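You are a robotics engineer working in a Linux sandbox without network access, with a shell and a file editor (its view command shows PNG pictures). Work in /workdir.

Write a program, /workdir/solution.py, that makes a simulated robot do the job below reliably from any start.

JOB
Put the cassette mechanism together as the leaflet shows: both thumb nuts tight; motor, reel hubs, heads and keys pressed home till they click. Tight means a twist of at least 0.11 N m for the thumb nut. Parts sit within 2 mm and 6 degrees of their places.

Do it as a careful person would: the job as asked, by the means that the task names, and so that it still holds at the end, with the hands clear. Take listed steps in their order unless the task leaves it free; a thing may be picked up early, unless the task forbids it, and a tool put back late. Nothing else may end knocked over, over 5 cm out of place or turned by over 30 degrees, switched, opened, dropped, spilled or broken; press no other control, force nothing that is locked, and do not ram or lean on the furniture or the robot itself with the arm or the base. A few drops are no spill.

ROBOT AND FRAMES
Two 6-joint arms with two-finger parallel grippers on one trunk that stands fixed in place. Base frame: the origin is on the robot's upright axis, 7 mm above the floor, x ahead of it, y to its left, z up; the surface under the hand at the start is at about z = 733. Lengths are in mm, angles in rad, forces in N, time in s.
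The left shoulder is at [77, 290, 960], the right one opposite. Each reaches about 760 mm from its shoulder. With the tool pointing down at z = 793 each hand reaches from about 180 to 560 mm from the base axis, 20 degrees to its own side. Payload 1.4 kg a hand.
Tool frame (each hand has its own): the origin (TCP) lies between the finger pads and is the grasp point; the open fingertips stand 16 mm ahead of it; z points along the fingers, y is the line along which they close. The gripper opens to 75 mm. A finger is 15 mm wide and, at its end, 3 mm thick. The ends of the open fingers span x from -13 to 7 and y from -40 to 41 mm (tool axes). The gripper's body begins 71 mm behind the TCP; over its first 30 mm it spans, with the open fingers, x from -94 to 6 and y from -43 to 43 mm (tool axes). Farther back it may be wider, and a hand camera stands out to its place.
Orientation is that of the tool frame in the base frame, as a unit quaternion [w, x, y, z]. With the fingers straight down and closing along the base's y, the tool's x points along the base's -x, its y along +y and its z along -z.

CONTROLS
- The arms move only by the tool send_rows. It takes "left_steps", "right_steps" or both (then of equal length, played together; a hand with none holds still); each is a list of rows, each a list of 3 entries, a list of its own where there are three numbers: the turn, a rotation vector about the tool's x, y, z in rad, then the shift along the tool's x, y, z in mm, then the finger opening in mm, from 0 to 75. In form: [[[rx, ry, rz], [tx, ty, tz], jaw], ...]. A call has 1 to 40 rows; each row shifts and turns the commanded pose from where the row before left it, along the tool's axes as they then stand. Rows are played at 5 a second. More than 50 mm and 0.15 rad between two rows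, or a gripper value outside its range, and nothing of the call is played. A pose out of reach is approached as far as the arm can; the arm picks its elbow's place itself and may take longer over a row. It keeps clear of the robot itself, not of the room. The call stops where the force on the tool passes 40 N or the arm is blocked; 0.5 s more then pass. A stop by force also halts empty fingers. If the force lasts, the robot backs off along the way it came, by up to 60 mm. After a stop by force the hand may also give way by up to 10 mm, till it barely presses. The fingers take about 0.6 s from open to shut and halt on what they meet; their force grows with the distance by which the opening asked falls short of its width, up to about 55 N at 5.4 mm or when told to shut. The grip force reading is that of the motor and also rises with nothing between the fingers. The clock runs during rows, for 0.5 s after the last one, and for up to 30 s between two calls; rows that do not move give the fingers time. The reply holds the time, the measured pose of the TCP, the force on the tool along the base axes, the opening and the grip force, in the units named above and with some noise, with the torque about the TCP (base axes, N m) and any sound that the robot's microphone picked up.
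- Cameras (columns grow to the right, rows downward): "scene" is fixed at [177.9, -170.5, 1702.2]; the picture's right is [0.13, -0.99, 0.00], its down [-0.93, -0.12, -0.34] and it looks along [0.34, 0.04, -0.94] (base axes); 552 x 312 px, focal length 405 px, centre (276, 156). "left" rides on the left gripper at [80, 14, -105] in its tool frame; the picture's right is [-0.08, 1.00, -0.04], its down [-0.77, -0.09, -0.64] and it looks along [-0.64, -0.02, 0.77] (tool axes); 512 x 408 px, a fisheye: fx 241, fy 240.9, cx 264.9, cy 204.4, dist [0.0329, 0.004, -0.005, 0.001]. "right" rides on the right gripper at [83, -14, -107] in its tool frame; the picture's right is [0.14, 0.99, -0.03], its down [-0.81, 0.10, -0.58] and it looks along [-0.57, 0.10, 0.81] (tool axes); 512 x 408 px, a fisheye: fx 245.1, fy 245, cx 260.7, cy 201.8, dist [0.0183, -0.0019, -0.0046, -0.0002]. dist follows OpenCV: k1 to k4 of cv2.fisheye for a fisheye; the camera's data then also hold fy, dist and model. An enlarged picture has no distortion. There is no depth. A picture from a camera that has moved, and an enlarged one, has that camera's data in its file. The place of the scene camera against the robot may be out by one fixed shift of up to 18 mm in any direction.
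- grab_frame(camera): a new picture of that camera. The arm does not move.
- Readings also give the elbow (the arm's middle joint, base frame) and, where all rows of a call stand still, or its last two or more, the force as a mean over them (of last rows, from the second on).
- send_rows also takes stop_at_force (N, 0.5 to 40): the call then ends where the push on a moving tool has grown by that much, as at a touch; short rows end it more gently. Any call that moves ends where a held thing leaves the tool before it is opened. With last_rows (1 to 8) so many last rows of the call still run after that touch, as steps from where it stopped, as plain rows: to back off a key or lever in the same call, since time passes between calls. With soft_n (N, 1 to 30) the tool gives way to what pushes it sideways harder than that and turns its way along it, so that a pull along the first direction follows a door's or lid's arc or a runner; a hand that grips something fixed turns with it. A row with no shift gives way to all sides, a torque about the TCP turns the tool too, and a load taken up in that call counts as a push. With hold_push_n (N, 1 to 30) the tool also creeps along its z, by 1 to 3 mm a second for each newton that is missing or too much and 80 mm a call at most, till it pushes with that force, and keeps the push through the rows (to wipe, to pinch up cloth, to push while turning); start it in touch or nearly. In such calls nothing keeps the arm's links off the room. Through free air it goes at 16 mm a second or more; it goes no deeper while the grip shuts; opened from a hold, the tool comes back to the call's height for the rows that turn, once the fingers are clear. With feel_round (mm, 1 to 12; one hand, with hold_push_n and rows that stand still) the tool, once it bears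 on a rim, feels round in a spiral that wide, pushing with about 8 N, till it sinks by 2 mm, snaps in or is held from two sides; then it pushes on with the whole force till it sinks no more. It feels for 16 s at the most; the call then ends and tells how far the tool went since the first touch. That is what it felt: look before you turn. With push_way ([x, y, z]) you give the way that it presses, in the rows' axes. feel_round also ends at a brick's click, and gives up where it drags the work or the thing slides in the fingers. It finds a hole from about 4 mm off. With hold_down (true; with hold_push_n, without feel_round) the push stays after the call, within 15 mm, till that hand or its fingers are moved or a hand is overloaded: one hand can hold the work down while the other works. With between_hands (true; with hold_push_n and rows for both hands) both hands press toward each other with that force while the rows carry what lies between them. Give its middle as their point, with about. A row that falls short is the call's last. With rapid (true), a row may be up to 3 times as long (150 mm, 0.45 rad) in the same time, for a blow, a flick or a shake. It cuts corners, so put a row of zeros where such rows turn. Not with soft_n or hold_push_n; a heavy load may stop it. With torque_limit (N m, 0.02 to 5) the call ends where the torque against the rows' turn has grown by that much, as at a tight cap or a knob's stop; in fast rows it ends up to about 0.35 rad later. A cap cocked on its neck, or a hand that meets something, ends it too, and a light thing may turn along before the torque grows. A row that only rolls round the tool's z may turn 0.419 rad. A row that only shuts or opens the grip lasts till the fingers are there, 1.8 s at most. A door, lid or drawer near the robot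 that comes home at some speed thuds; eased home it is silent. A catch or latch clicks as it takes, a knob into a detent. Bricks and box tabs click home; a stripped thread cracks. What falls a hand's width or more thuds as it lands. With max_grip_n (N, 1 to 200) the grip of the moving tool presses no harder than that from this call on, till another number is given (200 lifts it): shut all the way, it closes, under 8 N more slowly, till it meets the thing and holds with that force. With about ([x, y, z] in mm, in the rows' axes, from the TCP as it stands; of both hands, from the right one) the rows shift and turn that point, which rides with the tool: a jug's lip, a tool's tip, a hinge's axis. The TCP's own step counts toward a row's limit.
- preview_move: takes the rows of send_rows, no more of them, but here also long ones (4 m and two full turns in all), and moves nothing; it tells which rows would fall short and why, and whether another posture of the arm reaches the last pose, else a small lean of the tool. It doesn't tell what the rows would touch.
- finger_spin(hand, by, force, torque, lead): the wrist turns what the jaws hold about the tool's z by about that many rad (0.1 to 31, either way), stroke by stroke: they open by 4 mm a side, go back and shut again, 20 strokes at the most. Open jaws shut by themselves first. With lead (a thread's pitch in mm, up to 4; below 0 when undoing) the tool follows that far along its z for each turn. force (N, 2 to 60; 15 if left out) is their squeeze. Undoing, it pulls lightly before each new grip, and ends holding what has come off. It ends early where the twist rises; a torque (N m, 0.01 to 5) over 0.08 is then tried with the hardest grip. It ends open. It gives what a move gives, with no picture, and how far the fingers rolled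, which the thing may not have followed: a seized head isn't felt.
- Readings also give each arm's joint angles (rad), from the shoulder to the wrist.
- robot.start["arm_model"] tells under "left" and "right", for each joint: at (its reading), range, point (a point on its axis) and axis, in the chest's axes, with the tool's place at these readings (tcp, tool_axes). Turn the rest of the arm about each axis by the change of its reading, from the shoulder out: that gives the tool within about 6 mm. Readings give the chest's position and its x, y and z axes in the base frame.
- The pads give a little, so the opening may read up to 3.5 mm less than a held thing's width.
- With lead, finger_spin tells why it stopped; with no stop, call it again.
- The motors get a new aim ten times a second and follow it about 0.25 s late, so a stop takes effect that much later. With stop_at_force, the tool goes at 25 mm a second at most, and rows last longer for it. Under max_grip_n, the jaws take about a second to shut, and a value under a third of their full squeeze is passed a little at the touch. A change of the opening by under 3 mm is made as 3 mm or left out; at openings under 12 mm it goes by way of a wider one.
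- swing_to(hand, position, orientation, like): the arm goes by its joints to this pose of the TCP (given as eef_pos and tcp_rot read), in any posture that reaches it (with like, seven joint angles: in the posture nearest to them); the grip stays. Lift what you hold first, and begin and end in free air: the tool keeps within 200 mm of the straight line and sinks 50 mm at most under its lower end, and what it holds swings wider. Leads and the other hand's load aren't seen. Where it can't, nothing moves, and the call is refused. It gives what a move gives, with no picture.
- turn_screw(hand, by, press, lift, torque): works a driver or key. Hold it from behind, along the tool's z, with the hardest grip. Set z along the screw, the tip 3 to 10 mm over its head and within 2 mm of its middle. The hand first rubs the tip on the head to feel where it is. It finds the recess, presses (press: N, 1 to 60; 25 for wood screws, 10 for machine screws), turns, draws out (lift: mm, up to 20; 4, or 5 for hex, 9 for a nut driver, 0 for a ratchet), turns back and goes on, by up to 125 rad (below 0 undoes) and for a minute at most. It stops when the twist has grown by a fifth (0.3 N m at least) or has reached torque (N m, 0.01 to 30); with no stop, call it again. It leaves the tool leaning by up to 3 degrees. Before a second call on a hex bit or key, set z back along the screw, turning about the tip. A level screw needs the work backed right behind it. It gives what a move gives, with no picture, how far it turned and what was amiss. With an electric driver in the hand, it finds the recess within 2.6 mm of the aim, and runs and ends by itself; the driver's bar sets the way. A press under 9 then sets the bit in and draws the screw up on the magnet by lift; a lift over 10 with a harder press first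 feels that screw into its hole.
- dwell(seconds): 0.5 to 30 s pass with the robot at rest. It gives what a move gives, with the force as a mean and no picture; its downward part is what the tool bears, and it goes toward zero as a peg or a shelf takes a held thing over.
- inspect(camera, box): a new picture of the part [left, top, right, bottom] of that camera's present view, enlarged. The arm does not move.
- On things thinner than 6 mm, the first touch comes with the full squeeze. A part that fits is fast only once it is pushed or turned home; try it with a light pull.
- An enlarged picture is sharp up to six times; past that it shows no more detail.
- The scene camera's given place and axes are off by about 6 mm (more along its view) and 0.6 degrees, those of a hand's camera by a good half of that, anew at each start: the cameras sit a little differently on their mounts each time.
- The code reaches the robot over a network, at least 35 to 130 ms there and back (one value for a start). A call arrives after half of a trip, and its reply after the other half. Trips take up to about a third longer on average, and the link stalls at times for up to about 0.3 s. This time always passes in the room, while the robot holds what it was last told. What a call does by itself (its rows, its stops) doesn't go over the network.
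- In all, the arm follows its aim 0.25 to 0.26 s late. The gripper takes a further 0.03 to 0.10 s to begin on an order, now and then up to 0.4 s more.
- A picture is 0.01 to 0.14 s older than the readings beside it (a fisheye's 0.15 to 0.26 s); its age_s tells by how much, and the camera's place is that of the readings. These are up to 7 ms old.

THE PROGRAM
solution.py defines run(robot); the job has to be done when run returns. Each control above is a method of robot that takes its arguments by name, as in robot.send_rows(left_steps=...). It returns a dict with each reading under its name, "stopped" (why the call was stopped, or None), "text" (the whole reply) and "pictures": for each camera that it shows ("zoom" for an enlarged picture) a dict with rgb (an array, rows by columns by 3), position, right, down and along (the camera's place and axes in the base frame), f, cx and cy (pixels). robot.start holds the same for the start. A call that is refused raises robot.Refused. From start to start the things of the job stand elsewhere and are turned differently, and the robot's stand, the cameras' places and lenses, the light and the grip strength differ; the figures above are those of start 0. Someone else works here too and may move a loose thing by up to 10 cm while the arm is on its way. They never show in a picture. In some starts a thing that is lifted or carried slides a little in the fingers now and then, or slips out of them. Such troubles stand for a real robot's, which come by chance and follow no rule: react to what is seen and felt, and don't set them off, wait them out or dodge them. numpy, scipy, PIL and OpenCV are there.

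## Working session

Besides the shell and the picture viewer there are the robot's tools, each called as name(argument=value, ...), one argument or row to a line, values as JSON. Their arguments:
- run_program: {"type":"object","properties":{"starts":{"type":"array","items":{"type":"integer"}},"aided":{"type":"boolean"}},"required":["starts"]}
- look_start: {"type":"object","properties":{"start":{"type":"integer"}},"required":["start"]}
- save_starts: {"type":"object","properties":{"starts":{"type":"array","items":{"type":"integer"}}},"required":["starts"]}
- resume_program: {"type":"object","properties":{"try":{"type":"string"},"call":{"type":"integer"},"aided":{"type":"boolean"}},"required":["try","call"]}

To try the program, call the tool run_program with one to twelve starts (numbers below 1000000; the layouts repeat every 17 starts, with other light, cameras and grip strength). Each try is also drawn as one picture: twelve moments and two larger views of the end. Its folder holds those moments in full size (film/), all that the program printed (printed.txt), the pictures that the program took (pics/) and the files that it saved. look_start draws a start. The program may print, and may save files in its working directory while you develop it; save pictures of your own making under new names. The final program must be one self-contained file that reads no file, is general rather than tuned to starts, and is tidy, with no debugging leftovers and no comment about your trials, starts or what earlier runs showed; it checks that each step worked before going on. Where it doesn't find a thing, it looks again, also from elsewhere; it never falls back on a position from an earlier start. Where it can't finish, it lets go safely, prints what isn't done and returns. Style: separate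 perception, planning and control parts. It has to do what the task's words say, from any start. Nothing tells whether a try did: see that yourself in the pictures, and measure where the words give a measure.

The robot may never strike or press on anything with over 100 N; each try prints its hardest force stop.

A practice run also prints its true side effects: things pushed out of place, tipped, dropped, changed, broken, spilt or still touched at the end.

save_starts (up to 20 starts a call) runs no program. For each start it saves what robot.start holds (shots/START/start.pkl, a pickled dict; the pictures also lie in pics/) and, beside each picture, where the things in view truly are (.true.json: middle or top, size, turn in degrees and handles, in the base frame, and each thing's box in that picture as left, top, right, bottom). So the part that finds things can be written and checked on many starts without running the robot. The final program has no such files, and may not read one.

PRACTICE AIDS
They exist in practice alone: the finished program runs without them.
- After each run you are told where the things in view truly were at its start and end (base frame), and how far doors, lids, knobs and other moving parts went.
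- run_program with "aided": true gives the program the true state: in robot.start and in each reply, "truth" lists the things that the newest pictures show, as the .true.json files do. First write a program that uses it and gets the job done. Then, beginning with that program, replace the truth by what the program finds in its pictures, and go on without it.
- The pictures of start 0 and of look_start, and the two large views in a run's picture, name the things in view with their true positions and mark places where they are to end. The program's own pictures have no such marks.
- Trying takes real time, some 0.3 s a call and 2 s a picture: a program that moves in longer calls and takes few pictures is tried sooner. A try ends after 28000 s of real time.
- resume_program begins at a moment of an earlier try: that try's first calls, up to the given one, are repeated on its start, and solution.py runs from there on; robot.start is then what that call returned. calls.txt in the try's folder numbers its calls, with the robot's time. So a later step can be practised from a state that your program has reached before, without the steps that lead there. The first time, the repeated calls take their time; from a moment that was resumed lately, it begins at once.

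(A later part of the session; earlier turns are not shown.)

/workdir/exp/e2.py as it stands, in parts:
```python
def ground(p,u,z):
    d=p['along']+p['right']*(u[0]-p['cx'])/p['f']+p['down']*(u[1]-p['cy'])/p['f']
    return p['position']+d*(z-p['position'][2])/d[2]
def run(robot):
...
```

View /tmp/m.png

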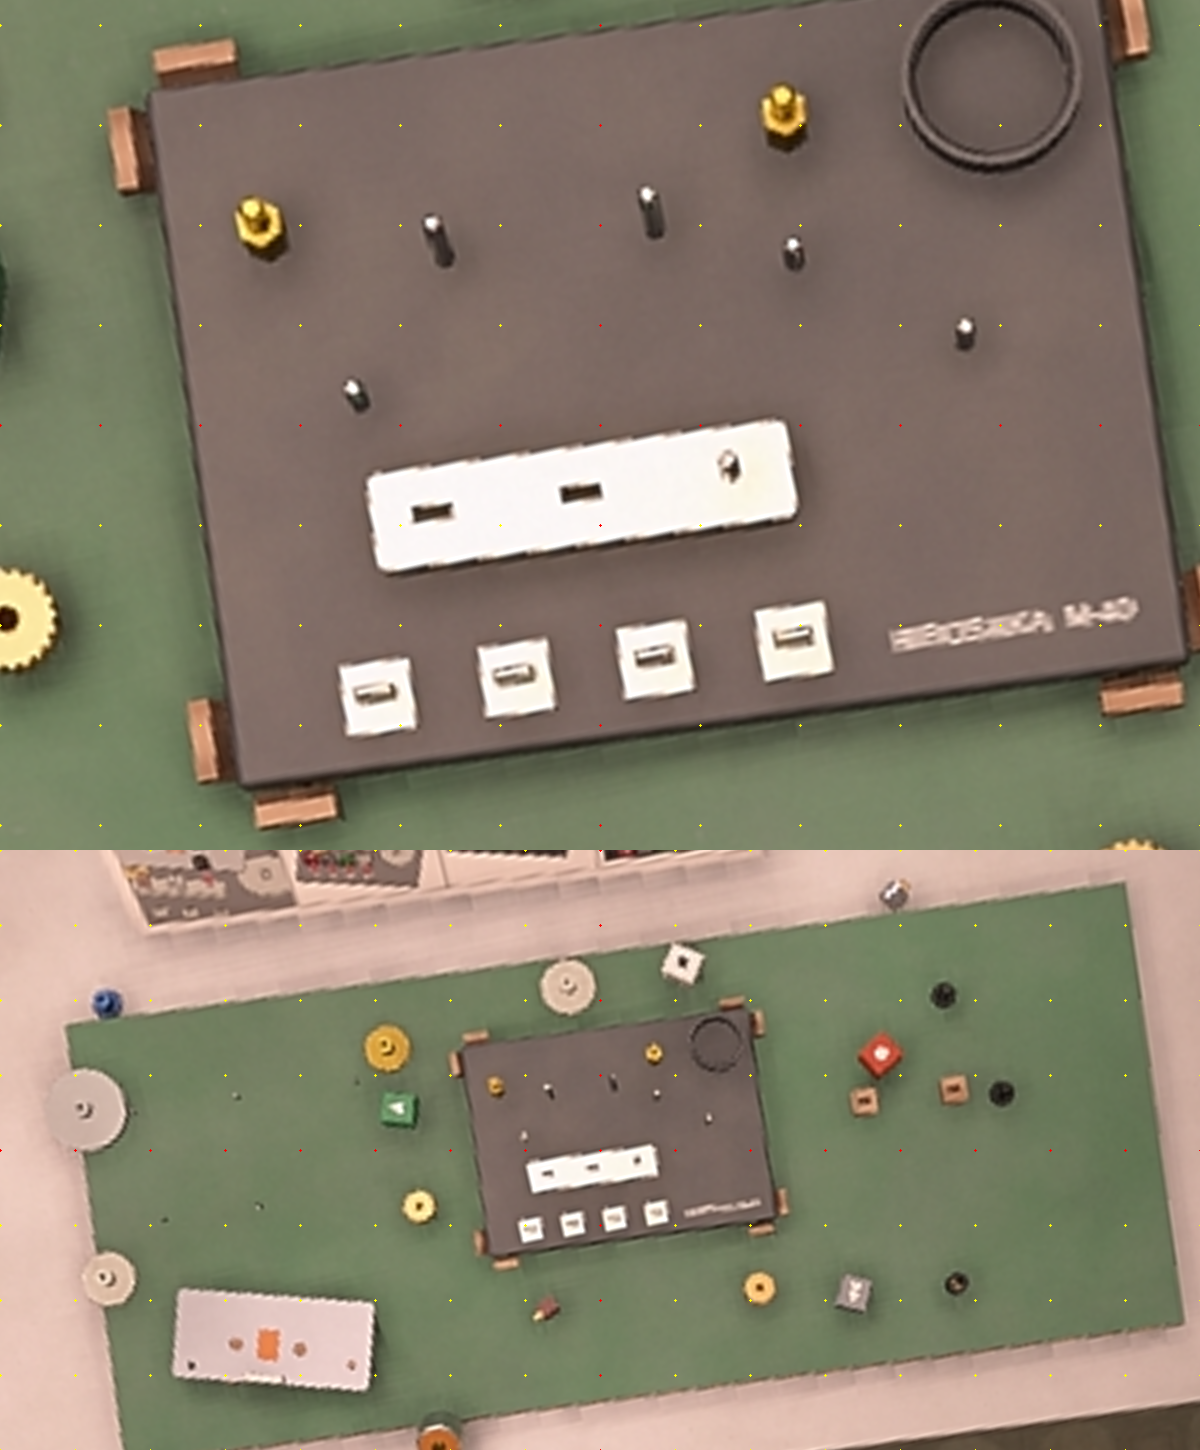

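```bash
cd /workdir && mkdir -p src && cat > src/s10_geometry.py <<'E'
import copy
import itertools
from collections import namedtuple

import cv2
import numpy as np
from scipy.optimize import least_squares
from scipy.spatial.transform import Rotation

# =====================================================================================
# GEOMETRY
# =====================================================================================

EX, EY, EZ = np.eye(3)
DEG = np.pi / 180


def unit(v):
    v = np.asarray(v, float)
    return v / (np.linalg.norm(v, axis=-1, keepdims=True) + 1e-12)


def rot(vector):
    """Rotation matrix of a rotation vector."""
    return cv2.Rodrigues(np.asarray(vector, float))[0]


def rotvec(matrix):
    return Rotation.from_matrix(matrix[..., :3, :3]).as_rotvec()


def pose(rotation=None, position=(0, 0, 0)):
    out = np.eye(4)
    if rotation is not None:
        out[:3, :3] = rotation
    out[:3, 3] = position
    return out


def shift(x, y=None, z=None):
    return pose(None, x if y is None else (x, y, z))


def turn(vector, about=(0, 0, 0)):
    """The motion that turns by a rotation vector about a point."""
    rotation = rot(vector)
    return pose(rotation, about - rotation @ np.asarray(about, float))


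def inv(frame):
    return pose(frame[:3, :3].T, -frame[:3, :3].T @ frame[:3, 3])


def apply(frame, points):
    return np.asarray(points, float) @ frame[:3, :3].T + frame[:3, 3]


def nudge(frame, step):
    """The frame after a step [turn, shift] along its own axes."""
    return frame @ pose(rot(step[:3]), step[3:6])


def step_between(frame, other):
    """The step [turn, shift], along the axes of frame, that leads to other."""
    change = inv(frame) @ other
    return np.r_[rotvec(change), change[:3, 3]]


def angle_between(a, b):
    return np.arccos(np.clip(np.dot(unit(a), unit(b)), -1, 1))


def swing(a, b):
    """The shortest rotation vector that takes direction a to direction b."""
    axis = np.cross(a, b)
    if np.linalg.norm(axis) < 1e-9:
        axis = np.cross(a, EX if abs(unit(a)[0]) < 0.9 else EY)
    return unit(axis) * angle_between(a, b)


def wrap(angle):
    return (angle + np.pi) % (2 * np.pi) - np.pi


def heading(vector):
    return np.arctan2(vector[1], vector[0])


E
cat > src/s20_shapes.py <<'E'
# =====================================================================================
# SHAPES: things as unions of convex solids
# =====================================================================================

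# Two rings of corners, joined by side faces. style: "sharp", "smooth" (side edges show only
# as an outline), "print" (a flat mark) or "hidden" (hides what is behind it, has no edges).
Solid = namedtuple("Solid", "low high colour style")


def circle(radius, sides=32, at=(0, 0), phase=0.0):
    angles = phase + np.arange(sides) * 2 * np.pi / sides
    return np.c_[np.cos(angles), np.sin(angles)] * radius + at


def oblong(length, width, at=(0, 0), corner=0.0):
    signs = np.array([[1, 1], [-1, 1], [-1, -1], [1, -1]])
    middles = signs * (length / 2 - corner, width / 2 - corner) + at
    if not corner:
        return middles
    return np.vstack([circle(corner, 16, m, k * np.pi / 2)[:5] for k, m in enumerate(middles)])


def loft(outline, bottom, top, colour, upper=None, style="sharp"):
    upper = outline if upper is None else upper
    ones = np.ones(len(outline))
    return Solid(np.c_[outline, bottom * ones], np.c_[upper, top * ones], colour, style)


def drum(radius, bottom, top, colour, at=(0, 0), upper=None, sides=32):
    upper = radius if upper is None else upper
    return loft(circle(radius, sides, at), bottom, top, colour, circle(upper, sides, at), "smooth")


def mark(outline, height, colour):
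    return loft(np.asarray(outline, float), height - 0.02, height + 0.02, colour, style="print")


def moved(solid, frame):
    return solid._replace(low=apply(frame, solid.low), high=apply(frame, solid.high))


def underside(outline, height, colour):
    return moved(mark(outline, -height, colour), turn(np.pi * EX))


class Model:
    """A thing's solids, prepared for drawing, for tests of sight and for fitting its edges."""

    def __init__(self, solids, spacing=1.0):
        self.solids = solids
        self.corners = np.vstack([np.vstack([s.low, s.high]) for s in solids])
        self.faces, owners, edges, base = [], [], [], 0
        for number, solid in enumerate(solids):
            n, first = len(solid.low), len(self.faces)
            low, high = base + np.arange(n), base + n + np.arange(n)
            for i in range(n):
                j = (i + 1) % n
                self.faces.append([low[i], low[j], high[j], high[i]])
                if solid.style == "print":
                    edges.append((high[i], high[j], first + n + 1, first + n + 1, 1, number))
                elif solid.style != "hidden":
                    edges.append((low[i], low[j], first + i, first + n, 1, number))
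                    edges.append((high[i], high[j], first + i, first + n + 1, 1, number))
                    edges.append((low[j], high[j], first + i, first + j, solid.style == "sharp", number))
            self.faces += [list(low[::-1]), list(high)]
            owners += [number] * (n + 2)
            base += 2 * n
        self.owner = np.array(owners)
        self.first_face = np.searchsorted(self.owner, np.arange(len(solids)))
        rings = [self.corners[face] for face in self.faces]
        self.face_middle = np.array([ring.mean(0) for ring in rings])
        self.normals = unit([np.cross(ring, np.roll(ring, -1, 0)).sum(0) for ring in rings])
        self.offsets = (self.normals * self.face_middle).sum(1)
        self.middle = (self.corners.min(0) + self.corners.max(0)) / 2
        self.radius = np.linalg.norm(self.corners - self.middle, axis=1).max()
        self._sample_edges(np.array(edges, int).reshape(-1, 6), spacing)

    def _sample_edges(self, edges, spacing):
        """Spread points along the edges; drop those buried in, or flush with, another solid."""
        lengths = np.linalg.norm(self.corners[edges[:, 1]] - self.corners[edges[:, 0]], axis=1)
        counts = np.maximum(1, np.round(lengths / spacing)).astype(int)
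        share = np.concatenate([(np.arange(n) + 0.5) / n for n in counts] + [[]])
        lengths, edges = np.repeat(lengths / counts, counts), np.repeat(edges, counts, 0)
        start, end = self.corners[edges[:, 0]], self.corners[edges[:, 1]]
        points = start + share[:, None] * (end - start)
        one, other = self.normals[edges[:, 2]], self.normals[edges[:, 3]]
        printed = edges[:, 2] == edges[:, 3]
        cosine = (one * other).sum(1, keepdims=True)
        over_one = self.contains(points + 0.06 * (one - unit(other - cosine * one)))
        over_other = self.contains(points + 0.06 * (other - unit(one - cosine * other)))
        beyond = self.contains(points + 0.06 * (one + other))
        keep = printed | ~(over_one | over_other) | ((over_one ^ over_other) & beyond)
        edges[over_one & ~printed, 2] = edges[over_one & ~printed, 3]
        edges[over_other & ~printed, 3] = edges[over_other & ~printed, 2]
        self.edges, self.share, self.lengths = edges[keep], share[keep], lengths[keep]
        self.points, self.tangents = points[keep], unit(end - start)[keep]

    def contains(self, points):
        outside = points @ self.normals.T > self.offsets
        inside = ~np.logical_or.reduceat(outside, self.first_face, axis=1)
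        return inside[:, [s.style != "print" for s in self.solids]].any(1)

    def scaled(self, factor):
        twin = copy.copy(self)
        for name in ("corners", "face_middle", "offsets", "middle", "radius", "points", "lengths"):
            setattr(twin, name, getattr(self, name) * factor)
        return twin

    def hides(self, eye, points, margin=0.0):
        """Which points the solids, grown by margin, hide from the eye (all in the model's frame)."""
        rays = (points - eye).astype(np.float32)
        rate = rays @ self.normals.T.astype(np.float32)
        room = (self.offsets + margin - self.normals @ eye).astype(np.float32)
        rate[rate == 0] = 1e-9
        crossing = room / rate
        enter = np.maximum.reduceat(np.where(rate < 0, crossing, 0), self.first_face, axis=1)
        leave = np.minimum.reduceat(np.where(rate > 0, crossing, 1), self.first_face, axis=1)
        return (enter < leave).any(1)

    def visible_edges(self, eye, most=None):
        """Numbers of the edge points that an eye (in the model's frame) sees."""
        facing = self.normals @ eye > self.offsets
        one, other = facing[self.edges[:, 2]], facing[self.edges[:, 3]]
        chosen = np.flatnonzero((one != other) | (one & (self.edges[:, 4] == 1)))
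        if most and len(chosen) > most:
            chosen = chosen[np.argsort(chosen * 0.6180339887 % 1)[:most]]
        return chosen[~self.hides(eye, self.points[chosen], -0.04)]


E
cat > src/s40_fitting.py <<'E'
# =====================================================================================
# PERCEPTION: fitting models to pictures
# =====================================================================================

Fit = namedtuple("Fit", "frame support count error information scale")


class View:
    """An undistorted picture, with the camera's frame (x right, y down, z along)."""

    def __init__(self, picture, frame):
        self.rgb = picture["rgb"]
        self.focal = picture["f"]
        self.centre = np.array([picture["cx"], picture["cy"]]) - 0.5
        self.size = np.array(self.rgb.shape[1::-1])
        self.frame = frame
        self.screens = []  # (model, frame, margin) of what may stand before the thing looked at
        self._slopes = {}

    @property
    def eye(self):
        return self.frame[:3, 3]

    def project(self, points):
        local = (np.asarray(points, float) - self.eye) @ self.frame[:3, :3]
        return local[..., :2] / np.maximum(local[..., 2:], 1e-3) * self.focal + self.centre

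    def rays(self, pixels):
        flat = (np.asarray(pixels, float) - self.centre) / self.focal
        return np.concatenate([flat, np.ones_like(flat[..., :1])], -1) @ self.frame[:3, :3].T

    def on_level(self, pixels, height):
        rays = self.rays(pixels)
        return self.eye + rays * (height - self.eye[2]) / np.minimum(rays[..., 2:], -1e-3)

    def shows(self, pixels, border=3):
        return ((pixels > border) & (pixels < self.size - 1 - border)).all(-1)

    def pixels_per_mm(self, point):
        return self.focal / max((point - self.eye) @ self.frame[:3, 2], 1.0)

    def screened(self, points):
        hidden = np.zeros(len(points), bool)
        sight = unit(points - self.eye)
        for model, frame, margin in self.screens:
            middle = apply(frame, model.middle) - self.eye
            near = ~hidden & (middle @ middle - (sight @ middle) ** 2 < (model.radius + margin) ** 2)
            if near.any():
                back = inv(frame)
                hidden[near] = model.hides(apply(back, self.eye), apply(back, points[near]), margin)
        return hidden

    def slopes(self, blur):
        """Colour gradients along x and y, with dark tones stretched, and their noise level."""
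        if blur not in self._slopes:
            tones = cv2.GaussianBlur(18 * np.sqrt(self.rgb.astype(np.float32) + 12), (0, 0), blur)
            across = cv2.Sobel(tones, cv2.CV_32F, 1, 0, scale=blur / 8)
            down = cv2.Sobel(tones, cv2.CV_32F, 0, 1, scale=blur / 8)
            noise = np.median(np.linalg.norm(across[::5, ::5], axis=2))
            self._slopes[blur] = across, down, max(noise, 0.25)
        return self._slopes[blur]

    def edge_profiles(self, pixels, normals, steps, blur):
        """Strength, in noise levels, of edges that run square to the normals, at steps along them."""
        across, down, noise = self.slopes(blur)
        at = (pixels[:, None] + normals[:, None] * steps[:, None]).astype(np.float32)
        gx, gy = (cv2.remap(g, at[..., 0], at[..., 1], cv2.INTER_LINEAR) for g in (across, down))
        nx, ny = normals.astype(np.float32).T[:, :, None, None]
        square = ((gx * nx + gy * ny) ** 2).sum(2)
        askew = ((gy * nx - gx * ny) ** 2).sum(2)
        return np.sqrt(square) * (square / (square + askew + 1e-9)) ** 2 / noise


def outline(view, model, frame, most=None):
    """Visible edge points of a model: their numbers, pixels, picture normals and lengths (px)."""
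    chosen = model.visible_edges(apply(inv(frame), view.eye), most)
    points = apply(frame, model.points[chosen])
    pixels = view.project(points)
    keep = view.shows(pixels)
    keep[keep] = ~view.screened(points[keep])
    chosen, points, pixels = chosen[keep], points[keep], pixels[keep]
    run = (view.project(points + 0.01 * model.tangents[chosen] @ frame[:3, :3].T) - pixels) * 100
    return chosen, pixels, unit(run)[:, ::-1] * (1, -1), np.linalg.norm(run, axis=1) * model.lengths[chosen]


def nearest_edges(view, pixels, normals, reach):
    """Offset along each normal to the likeliest edge within reach, and the belief in it (0..1)."""
    blur = 0.9 if reach < 7 else 1.6
    steps = np.linspace(-reach - 1, reach + 1, 2 * int(min(reach + 4, 30)) + 1)
    profile = view.edge_profiles(pixels, normals, steps, blur)
    before, here, after = profile[:, :-2], profile[:, 1:-1], profile[:, 2:]
    belief = here ** 2 / (here ** 2 + 16) * ((here >= before) & (here > after) & (here > 2))
    best = (belief * here ** 0.15 * np.exp(-1.5 * (steps[1:-1] / reach) ** 2)).argmax(1)
    pick = np.arange(len(pixels)), best
    bend = np.minimum(before[pick] - 2 * here[pick] + after[pick], -1e-6)
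    return steps[best + 1] + 0.5 * (before[pick] - after[pick]) / bend * (steps[1] - steps[0]), belief[pick]


def stiffness(turns, shifts):
    """Information matrix of a guess that is good to so many rad and mm along the thing's axes."""
    return np.diag(1 / np.r_[np.broadcast_to(turns, 3), np.broadcast_to(shifts, 3)] ** 2)


def edge_equations(view, model, frame, reach, most):
    """For each edge point: how a step [turn, shift, growth] moves it, its offset, belief and weight."""
    chosen, pixels, normals, lengths = outline(view, model, frame, most)
    if len(chosen) < 3:
        return np.zeros((0, 7)), np.zeros(0), np.zeros(0), np.zeros(0)
    offsets, belief = nearest_edges(view, pixels, normals, reach)
    relative = inv(view.frame) @ frame
    own = model.points[chosen]
    local = apply(relative, own)
    pull = np.c_[normals, -(normals * local[:, :2]).sum(1) / local[:, 2]] * (view.focal / local[:, 2:])
    pull = pull @ relative[:3, :3]
    rows = np.c_[np.cross(own, pull), pull, (own * pull).sum(1)]
    return rows, np.where(belief > 0, offsets, 0), belief, np.minimum(lengths / 4, 1)


def fit(views, model, frame, prior, reaches=(8, 5, 3, 2, 2), anchor=None, most=700, resize=False):
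    """Pull a model's edges onto those of the views; prior ties the pose to the anchor."""
    anchor = frame if anchor is None else anchor
    tie = np.zeros((7, 7))
    tie[:6, :6], tie[6, 6] = prior, 1e2 if resize else 1e14
    scale, result = 1.0, Fit(frame, 0.0, 0, 9.0, prior, 1.0)
    for reach in reaches:
        sized = model.scaled(scale) if resize else model
        rows, offsets, belief, size = (np.concatenate(column) for column in zip(
            *[edge_equations(view, sized, frame, reach, most) for view in views]))
        if len(rows) < 12:
            return result._replace(support=0.0)
        back = np.r_[step_between(frame, anchor), 0]
        step = np.zeros(7)
        for width in np.array([0.8, 0.5, 0.3, 0.25]) * reach:
            weight = belief * size / (1 + ((offsets - rows @ step) / width) ** 2) ** 2 / (0.4 * reach) ** 2
            information = (rows.T * weight) @ rows + tie
            step = np.linalg.solve(information, (rows.T * weight) @ offsets + tie @ back)
        frame, scale = nudge(frame, step), scale * (1 + step[6])
        left = offsets - rows @ step
        agree = belief * size * np.exp(-0.5 * (left / 1.2) ** 2)
        result = Fit(frame, agree.sum() / size.sum(), agree.sum(),
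                     np.sqrt((agree * left ** 2).sum() / (agree.sum() + 1e-9)), information[:6, :6], scale)
    return result


E
cat > src/s30_things.py <<'E'
E
cat > tools/load.py <<'E'
import glob, os, sys, pickle, time
os.environ.setdefault('OPENBLAS_NUM_THREADS','1')
for _f in sorted(glob.glob('/workdir/src/s*.py')):
    exec(compile(open(_f).read(),_f,'exec'))
np.set_printoptions(precision=2,suppress=True,linewidth=170)
def camframe(p):
    R=np.c_[p['right'],p['down'],p['along']]; u,_,vt=np.linalg.svd(R)
    return pose(u@vt,p['position'])
def draw(view,items,sc=1.0,crop=None,text=''):
    im=cv2.resize(view.rgb[...,::-1].copy(),None,fx=sc,fy=sc,interpolation=cv2.INTER_CUBIC)
    for k,(m,T) in enumerate(items):
        c,px,n,l=outline(view,m,T)
        for p in (px+.5)*sc-.5:
            x,y=int(round(p[0])),int(round(p[1]))
            if 0<=x<im.shape[1] and 0<=y<im.shape[0]: im[y,x]=[(255,0,255),(255,255,0),(0,0,255)][k%3]
    if crop is not None:
        c,h=crop; im=cv2.getRectSubPix(im,(h,h),tuple(map(float,np.round(np.array(c)*sc)+.5*(h%2==0))))
    cv2.putText(im,text,(3,12),0,0.42,(0,255,255),1)
    return im
def mont(ims,cols,out='/tmp/m.png'):
    h=max(i.shape[0] for i in ims); w=max(i.shape[1] for i in ims)
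    M=np.zeros(((len(ims)+cols-1)//cols*h,cols*w,3),np.uint8)
    for k,i in enumerate(ims): M[k//cols*h:k//cols*h+i.shape[0],k%cols*w:k%cols*w+i.shape[1]]=i
    cv2.imwrite(out,M)
def bundle(build,par,views,frames,fixed=(),spacing=1.0,reaches=(6,4,3,2,2),sig=1.0,scale=1.0,prior=None):
    """refine shape parameters with a free pose per view"""
    names=[k for k in par if k not in fixed]; par=dict(par); frames=list(frames)
    sc=np.broadcast_to(scale,len(views))
    corners=lambda p: np.vstack([np.vstack([s.low,s.high]) for s in build(**p)])
    for reach in reaches:
        m0=Model(build(**par),spacing); V0=corners(par)
        dV=np.stack([(corners({**par,k:par[k]+1e-3})-V0)/1e-3 for k in names],-1)
        n=len(names); blocks=[]
        for v,T,s in zip(views,frames,sc):
            m=m0.scaled(s)
            ch=outline(v,m,T)[0]
            rows,off,bel,size=edge_equations(v,m,T,reach,None)
            dP=(dV[m.edges[ch,0]]*(1-m.share[ch,None,None])+dV[m.edges[ch,1]]*m.share[ch,None,None])*s
            blocks.append((np.einsum('ij,ijk->ik',rows[:,3:6],dP),rows[:,:6],off,bel*size))
        x=np.zeros(n+6*len(views))
        for width in np.array([.8,.5,.3,.25])*reach:
            H=np.zeros((len(x),len(x))); g=np.zeros(len(x)); H[:n,:n]=np.eye(n)/sig**2
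            for i,(A,B,off,w) in enumerate(blocks):
                idx=np.r_[:n,n+6*i:n+6*i+6]; J=np.c_[A,B]
                ww=w/(1+((off-J@x[idx])/width)**2)**2/(0.3*reach)**2
                H[np.ix_(idx,idx)]+=(J.T*ww)@J; g[idx]+=(J.T*ww)@off
                H[np.ix_(idx[n:],idx[n:])]+=stiffness(.1,10) if prior is None else prior
            x=np.linalg.solve(H,g)
        for k,d in zip(names,x): par[k]+=d
        frames=[nudge(T,x[n+6*i:n+6*i+6]) for i,T in enumerate(frames)]
    sd=np.sqrt(np.diag(np.linalg.inv(H)))[:n]
    print(', '.join(f'{k}={par[k]:.2f}'+('' if s<.06 else f'(±{s:.2f})') for k,s in zip(names,sd)))
    return par,frames
E
cat > exp/chassis_ba.py <<'E'
exec(open('tools/load.py').read())
L=pickle.load(open('runs/007_start4/log.pkl','rb'))
def pin(at,z0,h,r,tip,rt): return [drum(r,z0,h-tip,'steel',at,sides=16),drum(r,h-tip,h,'steel',at,rt,sides=16)]
def build(W,D,T,bx,by,bl,bw,bh,bc,s1,s2,sy,sl,sw,kx,ky,kp,kw,kd,kh,tl,tw,th,tc,tt,r1,r2,ry,rh,pr,tip,rt,cx,cy,ch,ix,iy,ih,fx,fy,fh,px,py,ph,ax,ay,ex,ey,hr,hh,hp,sr,sh,mx,my,mo,mi,mh):
    S=[loft(oblong(W,D),-T,0,'dark'),loft(oblong(bl,bw,(bx,by),bc),0,bh,'steel',style='smooth')]
    S+=[mark(oblong(sl,sw,(s,sy)),bh,'black') for s in (s1,s2)]
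    for k in range(4):
        at=(kx+k*kp,ky); S+=[loft(oblong(kw,kd,at),0,kh,'steel'),loft(oblong(tl,tw,at),kh,th-tc,'steel'),loft(oblong(tl,tw,at),th-tc,th,'steel',oblong(tl-2*tt,tw-2*tt,at))]
    for at,z,h in (((r1,ry),0,rh),((r2,ry),0,rh),((cx,cy),0,ch),((ix,iy),0,ih),((fx,fy),0,fh),((px,py),bh,ph)): S+=pin(at,z,h,pr,tip,rt)
    for at in ((ax,ay),(ex,ey)): S+=[loft(circle(hr,6,at,hp),0,hh,'brass')]+pin(at,hh,sh,sr,1.2,1.2)
    S+=[drum(mo,0,mh,'dark',(mx,my),sides=48),mark(circle(mi,48,(mx,my)),mh,'dark')]
    return S
par=dict(W=178,D=130,T=5,bx=-19,by=-21,bl=78,bw=18,bh=6,bc=2,s1=-47,s2=-19,sy=-21,sl=7.5,sw=3.3,kx=-62,ky=-52,kp=26,kw=13,kd=13,kh=2,tl=8,tw=3,th=9,tc=1,tt=.6,r1=-39,r2=1,ry=27,rh=25,pr=1.6,tip=1.5,rt=.8,cx=-58.2,cy=2.7,ch=12,ix=25.7,iy=18.2,ih=12,fx=55.2,fy=-1,fh=12,px=8.5,py=-21,ph=17,ax=-71,ay=34,ex=27.5,ey=42,hr=4.6,hh=13,hp=0,sr=2.3,sh=24,mx=66.4,my=45.5,mo=16.5,mi=14.3,mh=6)
if __name__=='__main__':
    s=1.075
    T0=pose(rot([0,0,(-90+7.6)*DEG]),[445+10,15-14,745])
    m=Model(build(**par),2.0).scaled(s); print(len(m.points),len(m.faces))
    ids=[i for i,e in enumerate(L) if e['tag']=='chassis']
    V=[];F=[];ims=[]
    for i in ids:
        v=View(L[i]['pic'],camframe(L[i]['pic'])); best=None; t=time.time()
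        for dx in (-15,0,15):
            for dy in (-15,0,15):
                f=fit([v],m,T0@shift(dx,dy,0),stiffness(.05,15),(25,20,15,10,7,5,3),most=500)
                if best is None or f.support>best.support: best=f
        print(i,round(best.support,2),step_between(T0,best.frame)/[DEG,DEG,DEG,1,1,1],round(time.time()-t,2))
        if best.support>.25: V.append(v);F.append(best.frame)
    par,F=bundle(build,par,V,F,fixed=('kp',),spacing=1.5,reaches=(8,8,6,6,4,4,3,3,2,2,2),scale=s)
    pickle.dump((par,F),open('/tmp/ch.pkl','wb'))
    m=Model(build(**par),1.0).scaled(s)
    mont([draw(V[i],[(m,F[i])],1.8) for i in (4,9,10,12)],2)
E
python3 exp/chassis_ba.py
```

```text
2924 516
0 0.84 [ 0.84  0.82  0.29 -0.03  1.6  -8.31] 0.23
21 0.34 [ -4.87   3.21   3.66   2.76 -17.61  -9.85] 0.26
22 0.25 [ -1.08   7.02   1.8    3.   -13.48 -17.29] 0.25
23 0.71 [ -0.28   0.98   4.34   3.68 -14.42  -5.59] 0.24
24 0.67 [ -0.09  -0.96   4.03   3.37 -11.84  -4.93] 0.25
25 0.77 [ -1.22   0.92   4.16   6.45 -16.99  -6.3 ] 0.25
26 0.77 [ -1.08   1.15   3.96   6.06 -15.89  -4.89] 0.25
27 0.66 [ -1.04   1.77   4.12   1.64 -14.    -4.34] 0.26
28 0.65 [ -0.51   1.97   3.93   4.4  -14.25  -5.19] 0.26
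29 0.29 [ -4.38   0.76   3.14   5.92 -15.14  -4.89] 0.26
30 0.61 [  0.71   2.66   3.12  -2.17 -12.92  -2.94] 0.26
31 0.69 [  0.74   1.86   3.68   2.38 -16.48  -3.8 ] 0.26
32 0.72 [ -3.16  -0.03   3.55   9.16 -15.58  -3.4 ] 0.26
33 0.76 [ -2.77   0.21   3.58  10.92 -16.11  -4.34] 0.26
34 0.73 [ -0.65  -0.37   3.9    1.72 -16.47  -8.86] 0.26
62 0.71 [  1.75   1.05  -0.12  10.56 -14.3    1.68] 0.26
63 0.74 [  1.63   1.23  -0.05  10.39 -15.62   0.66] 0.26
64 0.7 [  1.69   0.68   0.34  12.88 -17.32   2.02] 0.26
65 0.64 [  1.82   0.52   1.13  13.69 -14.     5.08] 0.26
66 0.72 [  2.09   0.21   0.18  14.39 -11.05   2.76] 0.26
67 0.72 [  1.58   0.6    0.1   13.13 -13.77  -0.03] 0.26
68 0.73 [  1.94   0.87   0.07   9.51 -15.64  -1.09] 0.25
69 0.73 [  1.35   1.05  -0.44  11.09 -16.59  -0.44] 0.26
70 0.56 [  2.02   1.21  -0.23   9.79 -16.5   -0.32] 0.35
71 0.66 [  2.55   0.13  -0.19  12.29 -14.54   2.85] 0.33
72 0.68 [  2.28  -0.38   0.06  14.61 -16.19   3.65] 0.32
73 0.59 [  2.1    1.64   0.01  11.03 -17.35  -1.63] 0.32
74 0.66 [  0.61   2.29   0.43   7.09 -18.43  -5.36] 0.29
75 0.65 [ 1.36  0.52  0.83 11.08 -8.28  4.78] 0.25
W=177.81, D=129.99, T=0.17, bx=-18.39, by=-21.60, bl=78.32, bw=17.97, bh=7.53, bc=2.28(±0.07), s1=-46.22, s2=-18.34, sy=-21.15, sl=7.65, sw=2.89, kx=-61.08, ky=-52.70, kw=12.99, kd=13.01, kh=2.68, tl=7.32, tw=2.52, th=11.01, tc=2.11(±0.26), tt=0.48, r1=-38.19, r2=1.28, ry=27.12, rh=25.33(±0.08), pr=1.78, tip=0.66(±0.07), rt=0.93, cx=-57.44, cy=2.51, ch=12.73(±0.10), ix=26.39, iy=17.94, ih=12.57(±0.10), fx=55.86, fy=-1.11, fh=12.43(±0.10), px=9.51, py=-21.17, ph=18.74(±0.10), ax=-70.44, ay=34.49, ex=27.99, ey=42.04, hr=4.21, hh=13.79, hp=-0.51, sr=2.20, sh=24.15(±0.08), mx=66.41, my=44.54, mo=15.37, mi=15.25, mh=6.34
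```

View /tmp/m.png

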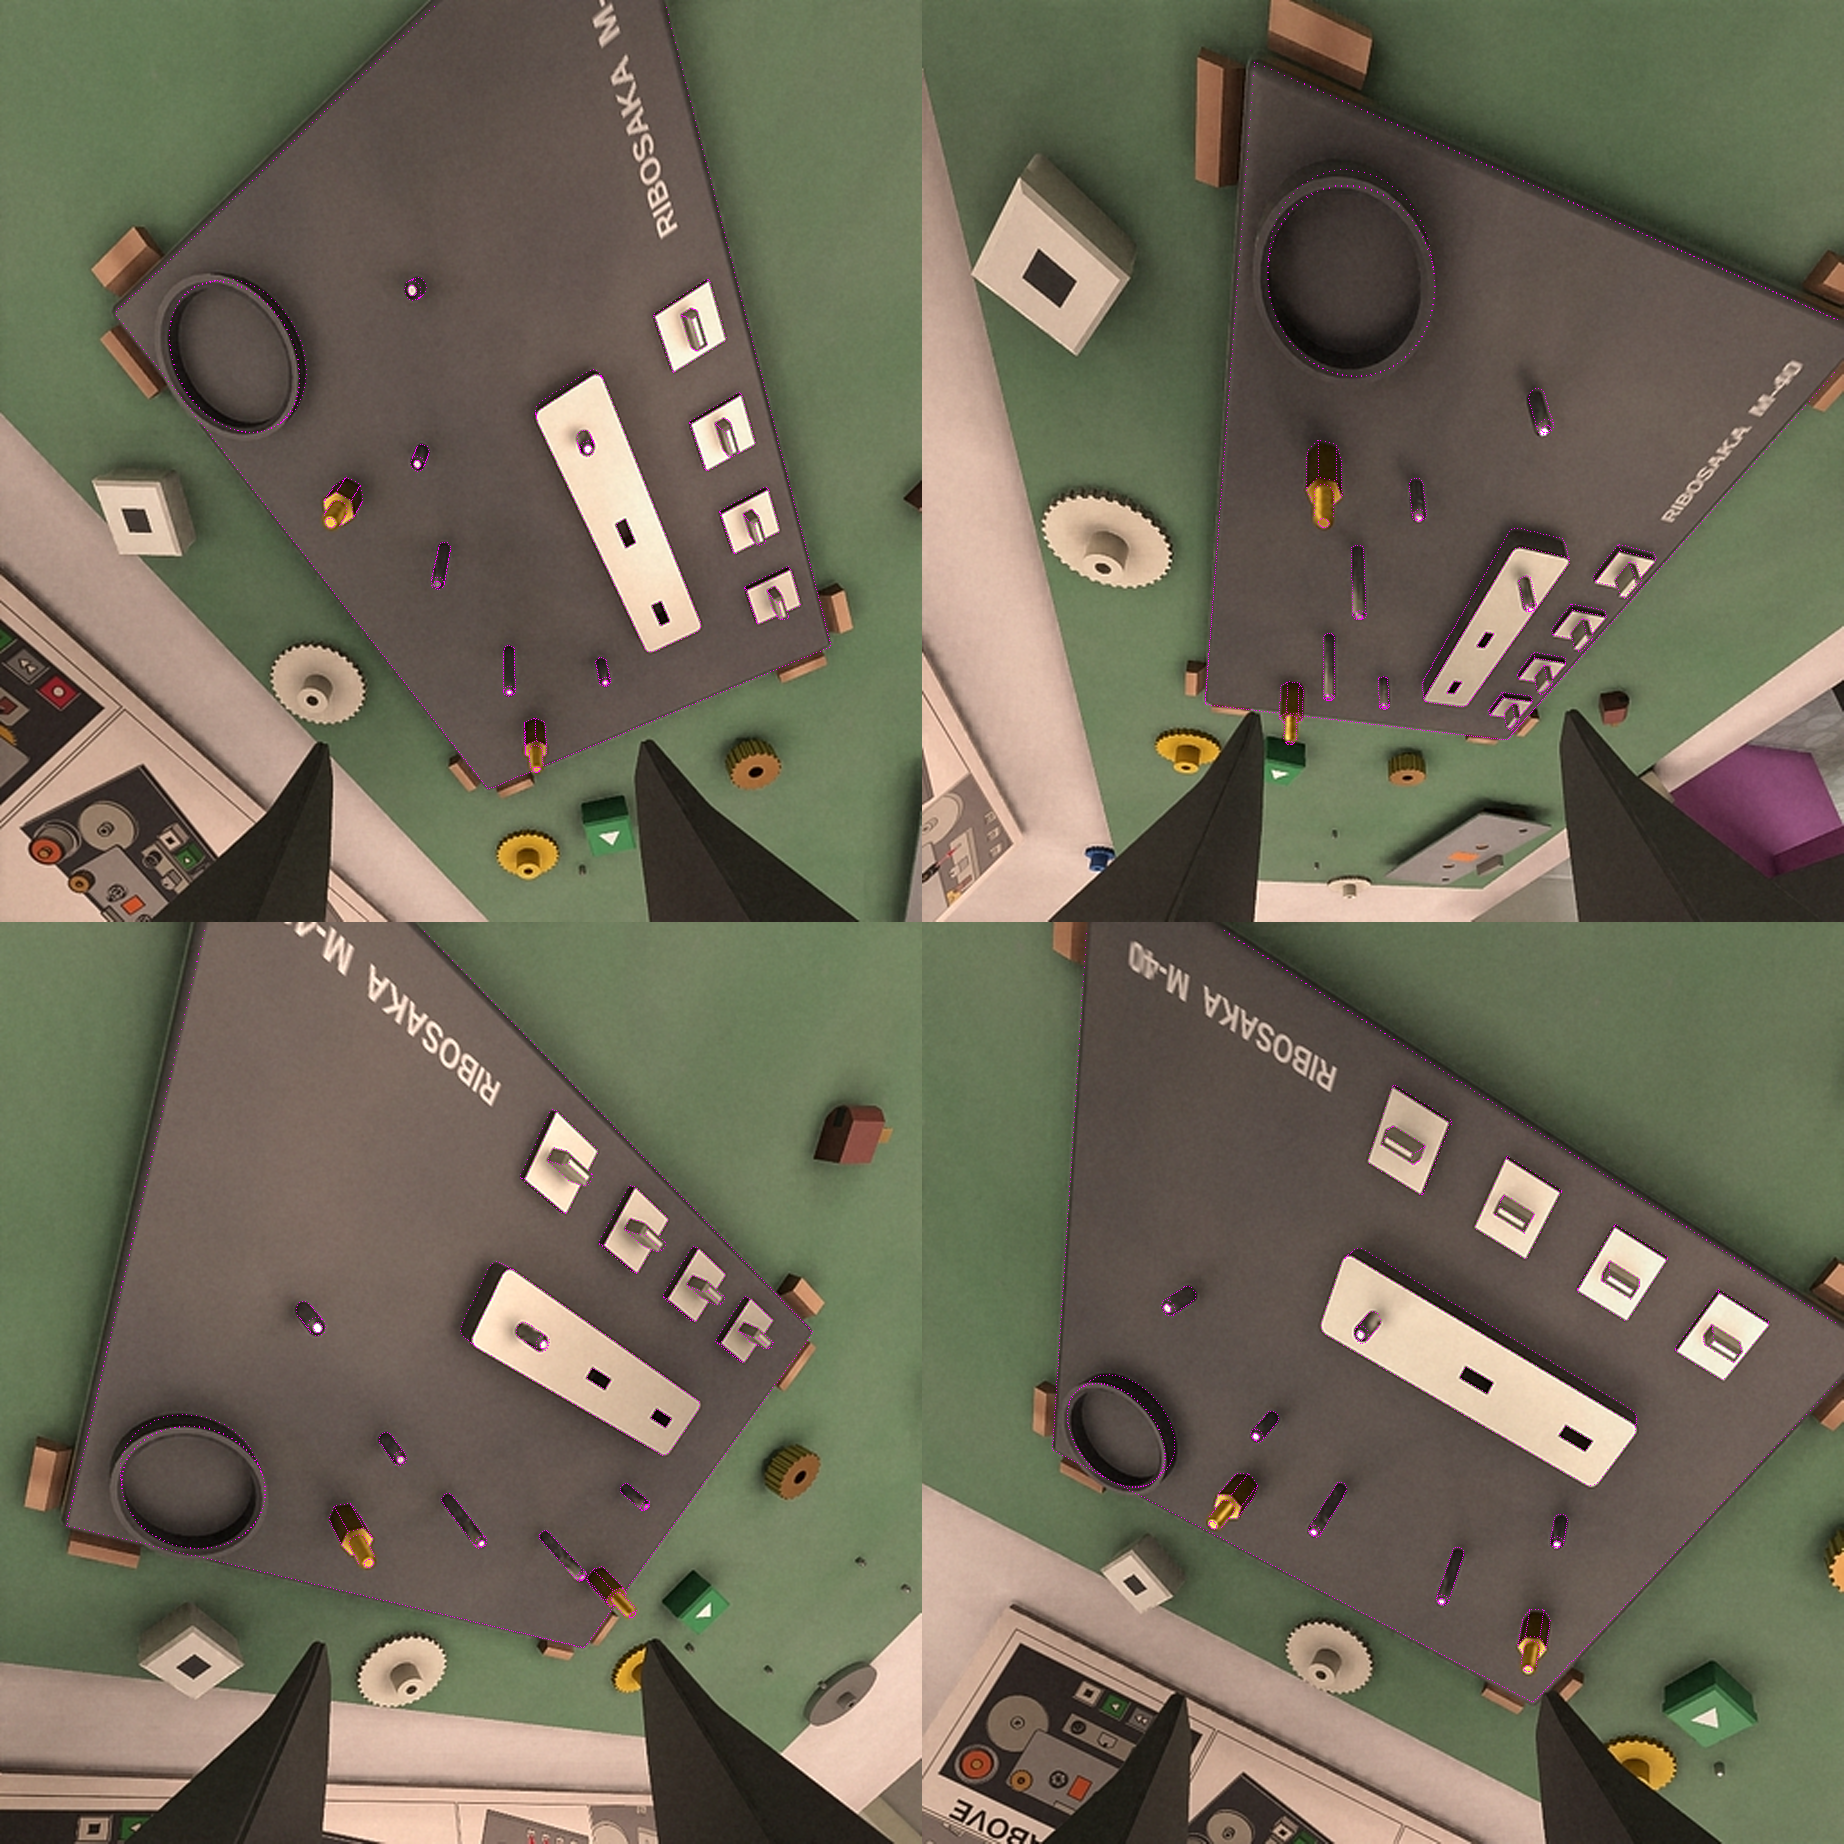

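```bash
cd /workdir && cat > src/s15_kinematics.py <<'E'
# =====================================================================================
# KINEMATICS. Joints: azimuth, three pitches, wrist swing, roll; the same for both arms.
# =====================================================================================

SIDES = {"left": 1, "right": -1}
ARM_BASE = {hand: np.array([60.0, 300.0 * side, 960.0]) for hand, side in SIDES.items()}
JOINT_AXES = (2, 1, 1, 1, 0, 2)
LINKS = np.array([[20, 0, 0], [0, 0, 264], [-60, 0, 245], [0, 0, 73.8], [0, 0, 0], [44, 0, 166.5]])
JOINT_LOW = np.array([-1.9, -1.2, 0.42, -1.5, -1.45, -2.02])
JOINT_HIGH = np.array([1.9, 2.0, 2.95, 1.5, 1.45, 2.02])


def link_frames(hand, joints):
    """The frames at the far ends of the six links (the last is the tool's), for any array of postures."""
    joints = np.asarray(joints, float)
    frame, frames = shift(ARM_BASE[hand]), []
    for k, axis in enumerate(JOINT_AXES):
        a, b = (axis + 1) % 3, (axis + 2) % 3
        step = np.tile(np.eye(4), joints.shape[:-1] + (1, 1))
        step[..., a, a] = step[..., b, b] = np.cos(joints[..., k])
        step[..., b, a] = np.sin(joints[..., k])
        step[..., a, b] = -step[..., b, a]
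        step[..., :3, 3] = step[..., :3, :3] @ LINKS[k]
        frame = frame @ step
        frames.append(frame)
    return frames


def forward(hand, joints):
    return link_frames(hand, joints)[-1]


def backward(hand, tools):
    """Joints for any array of tool frames; out of reach, the elbow comes out below its range."""
    rotation = tools[..., :3, :3]
    wrist = tools[..., :3, 3] - rotation @ LINKS[5] - ARM_BASE[hand]
    azimuth = np.arctan2(wrist[..., 1], wrist[..., 0])
    cos, sin = np.cos(azimuth)[..., None], np.sin(azimuth)[..., None]
    outward = cos * rotation[..., 0, :] + sin * rotation[..., 1, :]
    sideways = cos * rotation[..., 1, :] - sin * rotation[..., 0, :]
    pitch = np.arctan2(outward[..., 2], rotation[..., 2, 2]) % (2 * np.pi)
    out = np.hypot(wrist[..., 0], wrist[..., 1]) - LINKS[0, 0] - LINKS[3, 2] * np.sin(pitch)
    up = wrist[..., 2] - LINKS[3, 2] * np.cos(pitch)
    upper, lower = np.linalg.norm(LINKS[1:3], axis=1)
    stretch = (out ** 2 + up ** 2 - upper ** 2 - lower ** 2) / (2 * upper * lower)
    bend = np.arccos(np.clip(stretch, -1, 1))
    shoulder = np.arctan2(out, up) - np.arctan2(lower * np.sin(bend), upper + lower * np.cos(bend))
    elbow = bend - np.arctan2(LINKS[2, 0], LINKS[2, 2]) - np.maximum(stretch - 1, 0)
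    return np.stack([azimuth, shoulder, elbow, pitch - shoulder - elbow,
                     -np.arcsin(np.clip(sideways[..., 2], -1, 1)),
                     np.arctan2(sideways[..., 0], sideways[..., 1])], -1)


def joint_room(joints):
    """How far (rad) the tightest joint is from the end of its range; below 0 beyond it."""
    return np.minimum(joints - JOINT_LOW, JOINT_HIGH - joints).min(-1)


E
cat > exp/lib1.py <<'E'
import pickle, time
DOWN=np.diag([-1.,1,-1])
def tool(p,yaw,tilt=0.,side=0.,roll=0.): return pose(rot([0,0,yaw])@rot([0,-tilt,0])@rot([side,0,0])@DOWN@rot([0,0,roll]),p)
def azim(h,p): return np.arctan2(p[1]-300*SIDES[h],p[0]-60)
def camframe(p):
    R=np.c_[p['right'],p['down'],p['along']]; u,_,vt=np.linalg.svd(R)
    return pose(u@vt,p['position'])
def fish(pic,P):
    d=np.asarray(P,float)-pic['position']; x,y,z=d@pic['right'],d@pic['down'],d@pic['along']
    if 'dist' not in pic: return np.stack([pic['cx']+pic['f']*x/z,pic['cy']+pic['f']*y/z],-1)
    r=np.hypot(x,y)+1e-9; th=np.arctan2(r,z); k=pic['dist']; td=th*(1+k[0]*th**2+k[1]*th**4+k[2]*th**6+k[3]*th**8)
    return np.stack([pic['cx']+pic['f']*td*x/r,pic['cy']+pic['fy']*td*y/r],-1)
class B:
    def __init__(s,robot):
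        s.robot=robot; s.r=robot.start; s.jaw={'left':75,'right':75}; s.log=[]; s.moves=[]
        s.mount={h:inv(s.T(h))@camframe(robot.start['pictures'][h]) for h in SIDES}
        s.cmd={h:s.T(h) for h in SIDES}; s.last={h:np.zeros(6) for h in SIDES}
    def T(s,h):
        q=s.r[h+'_tcp_rot']; return pose(Rotation.from_quat(list(q[1:])+[q[0]]).as_matrix(),s.r[h+'_eef_pos'])
    def play(s,h,Ts,**k):
        rows=[]
        for T in Ts:
            st=step_between(s.cmd[h],T); rows.append([list(st[:3]),list(st[3:]),s.jaw[h]]); s.cmd[h]=T
        s.r=s.robot.send_rows(**{h+'_steps':rows},**k)
        if s.r['stopped'] or 'reach' in s.r['text']: print('stopped',s.r['stopped'],[l for l in s.r['text'].split('\n') if 'reach' in l]); s.cmd[h]=s.T(h)
    def go(s,h,T,jaw=None,tail=1):
        if jaw is not None: s.jaw[h]=jaw
        a,b=backward(h,s.cmd[h]),backward(h,T); s.last[h]=b-a
        for n in range(1,40):
            Ts=forward(h,a+(b-a)*np.linspace(0,1,n+1)[:,None])
            st=np.array([step_between(x,y) for x,y in zip(Ts,Ts[1:])])
            if np.linalg.norm(st[:,:3],axis=1).max()<.14 and np.linalg.norm(st[:,3:],axis=1).max()<45: break
        s.play(h,list(Ts[1:])+[Ts[-1]]*tail)
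    def cam(s,h):
        p=dict(s.robot.start['pictures'][h])
        if h!='scene':
            C=s.T(h)@s.mount[h]; p.update(position=C[:3,3],right=C[:3,0],down=C[:3,1],along=C[:3,2])
        return p
    def rec(s,h,r,tag):
        p=list(r['pictures'].values())[0]
        s.log.append(dict(tag=tag,hand=h,pic=p,truth=r.get('truth'),cmd=s.cmd.get(h),last=s.last.get(h),r={k:v for k,v in s.r.items() if k not in('pictures','text')}))
        return p
    def zoom(s,h,P,rad,tag=''):
        c=s.cam(h); u=fish(c,P); a=c['f']*np.arctan(rad/np.linalg.norm(P-c['position']))
        H,W=c['rgb'].shape[:2]
        box=[int(max(0,u[0]-a)),int(max(0,u[1]-a)),int(min(W,u[0]+a)),int(min(H,u[1]+a))]
        try: return s.rec(h,s.robot.inspect(camera=h,box=box),tag)
        except s.robot.Refused as e: print('refused',box,e)
    def grab(s,h,tag=''): return s.rec(h,s.robot.grab_frame(camera=h),tag)
    def save(s): pickle.dump(s.log,open('log.pkl','wb'))
def find_board(pics):
    res=5.; g=np.arange(-750,750,res); X,Y=np.meshgrid(450+g,g); P=np.stack([X,Y,X*0+745],-1)
    tot=np.zeros(X.shape,np.float32); cnt=tot.copy()
    for p in pics:
        u=fish(p,P).astype(np.float32); im=cv2.remap(p['rgb'].astype(np.float32),u[...,0],u[...,1],cv2.INTER_LINEAR)
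        ok=(im.sum(2)>90)&((P-p['position'])@p['along']>50)
        gr=np.log((im[...,1]+10)/(im[...,0]+10)); gr=np.clip(gr-np.median(gr[ok]),0,.25)
        tot+=gr*ok; cnt+=ok
    G=tot/np.maximum(cnt,1); best=(-9,)
    n=len(g)
    for a in range(-75,76,2):
        M=cv2.getRotationMatrix2D((n/2,n/2),a,1); R=cv2.warpAffine(G,M,(n,n))
        box=lambda w,h: cv2.boxFilter(R,-1,(int(w/res)|1,int(h/res)|1),normalize=False)
        S=2*box(290,695)-box(370,775)-2*box(135,185)
        _,v,_,loc=cv2.minMaxLoc(S)
        if v>best[0]:
            q=cv2.invertAffineTransform(M)@[loc[0],loc[1],1]; best=(v,450-750+q[0]*res,-750+q[1]*res,a)
    return best[1:]
E
cat > exp/e3.py <<'E'
def run(robot):
    b=B(robot); rng=np.random.default_rng(1)
    home={h:tool([330,330*SIDES[h],1040.],-0.35*SIDES[h],0.45) for h in SIDES}
    for h in SIDES: b.go(h,home[h])
    x,y,a=find_board([b.grab(h,'wide') for h in SIDES]); print(x,y,a); b.grab('scene','wide')
    C=np.array([x,y,750]); b.log[0]['board']=(x,y,a); b.log[0]['mount']=b.mount
    b.zoom('scene',C,130,'chassis'); b.zoom('scene',C,420,'board')
    Lf=C+rot([0,0,a*DEG])@[270,60,120]
    b.zoom('scene',Lf,260,'leaf')
    for h in SIDES:
        b.zoom(h,C,420,'board'); b.zoom(h,C,150,'chassis')
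        b.go(h,tool([400,220*SIDES[h],1060.],heading(Lf-[400,220*SIDES[h],0]),0.9)); b.zoom(h,Lf,280,'leaf')
        for j in (75,50,30,15,0):
            b.go(h,b.cmd[h],j,3); b.zoom(h,apply(b.T(h),[-5,0,-5]),j/2+25,'fingers')
        b.jaw[h]=75
        n=0
        for k in range(5000):
            T=tool(C,azim(h,C),rng.uniform(-.1,.7),rng.uniform(-.5,.5),rng.uniform(-1.9,1.9))
            T[:3,3]=C-T[:3,:3]@np.array([rng.uniform(0,70),0,rng.uniform(60,130) if n%2 else rng.uniform(100,350)])
            cam=(T@b.mount[h])[:3,3]; body=apply(T,[-94,0,-71])
            if joint_room(backward(h,T))<.06 or min(T[2,3],cam[2],body[2])<840 or min(cam[0],body[0],T[0,3])<290: continue
            b.go(h,T); b.zoom(h,C,125,'chassis'); n+=1
            if n>=26: break
        b.go(h,home[h])
    b.save()
E
cat > tools/mk.sh <<'E'
#!/bin/bash
cd /workdir; cat src/s*.py "$@" > solution.py; python3 -m py_compile solution.py; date
E
chmod +x tools/mk.sh; python3 - <<'E'
exec(open('tools/load.py').read()); exec(open('exp/lib1.py').read())
L=pickle.load(open('runs/007_start4/log.pkl','rb'))
for e in L[21:80:6]:
    h=e['hand']; r=e['r']; q=r[h+'_tcp_rot']; T=pose(Rotation.from_quat(list(q[1:])+[q[0]]).as_matrix(),r[h+'_eef_pos'])
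    j=np.array(r[h+'_joint angles']); s=-SIDES[h]; j=np.array([s*j[0],j[1],j[3],j[4],s*(j[5]-np.pi/2),s*j[6]])
    print((backward(h,T)-j)*1000, step_between(T,forward(h,j))[3:], np.abs(forward(h,backward(h,T))-T).max().round(6), step_between(T,camframe(e['pic']))*[1000,1000,1000,1,1,1])
for s in (0,4,6,16):
    L=pickle.load(open(f'runs/006_start{s}/log.pkl','rb')); print(find_board([e['pic'] for e in L if e['tag']=='a']))
E
tools/mk.sh exp/lib1.py exp/e3.py
```

```text
[-0.78 -2.31  5.37 -3.22 -0.69 -1.53] [-0.01  0.32 -0.2 ] 0.0 [-497.07 -412.1  1517.76   83.64   -6.24 -106.56]
[ 0.2  -3.14  4.37 -1.38 -0.61 -0.33] [ 0.11 -0.29  0.43] 0.0 [-498.85 -410.73 1518.42   83.56   -7.51 -106.43]
[ -0.1   15.37 -33.06  17.49   0.43   0.05] [0.27 0.11 0.09] 0.258804 [-495.65 -409.15 1517.22   84.44   -7.24 -105.88]
[-0.2  -0.48 -1.44  0.94  0.22  0.55] [0.65 0.1  0.19] 0.0 [-500.39 -412.46 1518.39   83.87   -7.5  -106.35]
[ 1.1  -1.06 -1.65  1.91  2.26  1.22] [ 0.69 -0.09  0.3 ] 0.0 [-500.79 -412.14 1518.26   83.7    -7.23 -106.5 ]
[-0.92  0.12  0.01  1.12  0.87 -0.46] [-0.31  0.55  0.02] 0.0 [-500.14 -413.84 1518.04   83.62   -7.14 -106.21]
[-0.33 -0.03 -0.77 -1.05 -0.76 -1.76] [0.63 0.12 0.02] 0.0 [-498.36 -412.96 1518.89   83.56   -7.03 -106.85]
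[-0.6  -0.36  0.36 -0.92 -0.05  0.2 ] [0.18 0.28 0.06] 0.0 [-464.28 -559.3  1505.82   84.58    8.64 -110.36]
[  0.25 -21.46  45.98 -24.17   0.35   0.97] [-0.01 -0.15 -0.51] 0.0 [-465.51 -553.82 1507.48   84.4     9.56 -110.24]
[-0.88 -0.26  0.95 -1.07  0.27 -0.13] [-0.02  0.43 -0.13] 0.0 [-463.56 -559.82 1506.6    84.54    8.91 -110.46]
(np.float64(517.3863193978133), np.float64(-97.5145320350556), 7)
(np.float64(401.8726858044995), np.float64(-14.448585686065485), 11)
(np.float64(484.5365767733458), np.float64(-10.354943977578614), 17)
(np.float64(536.1258748212808), np.float64(15.242496064263378), 41)
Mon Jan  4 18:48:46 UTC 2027
```

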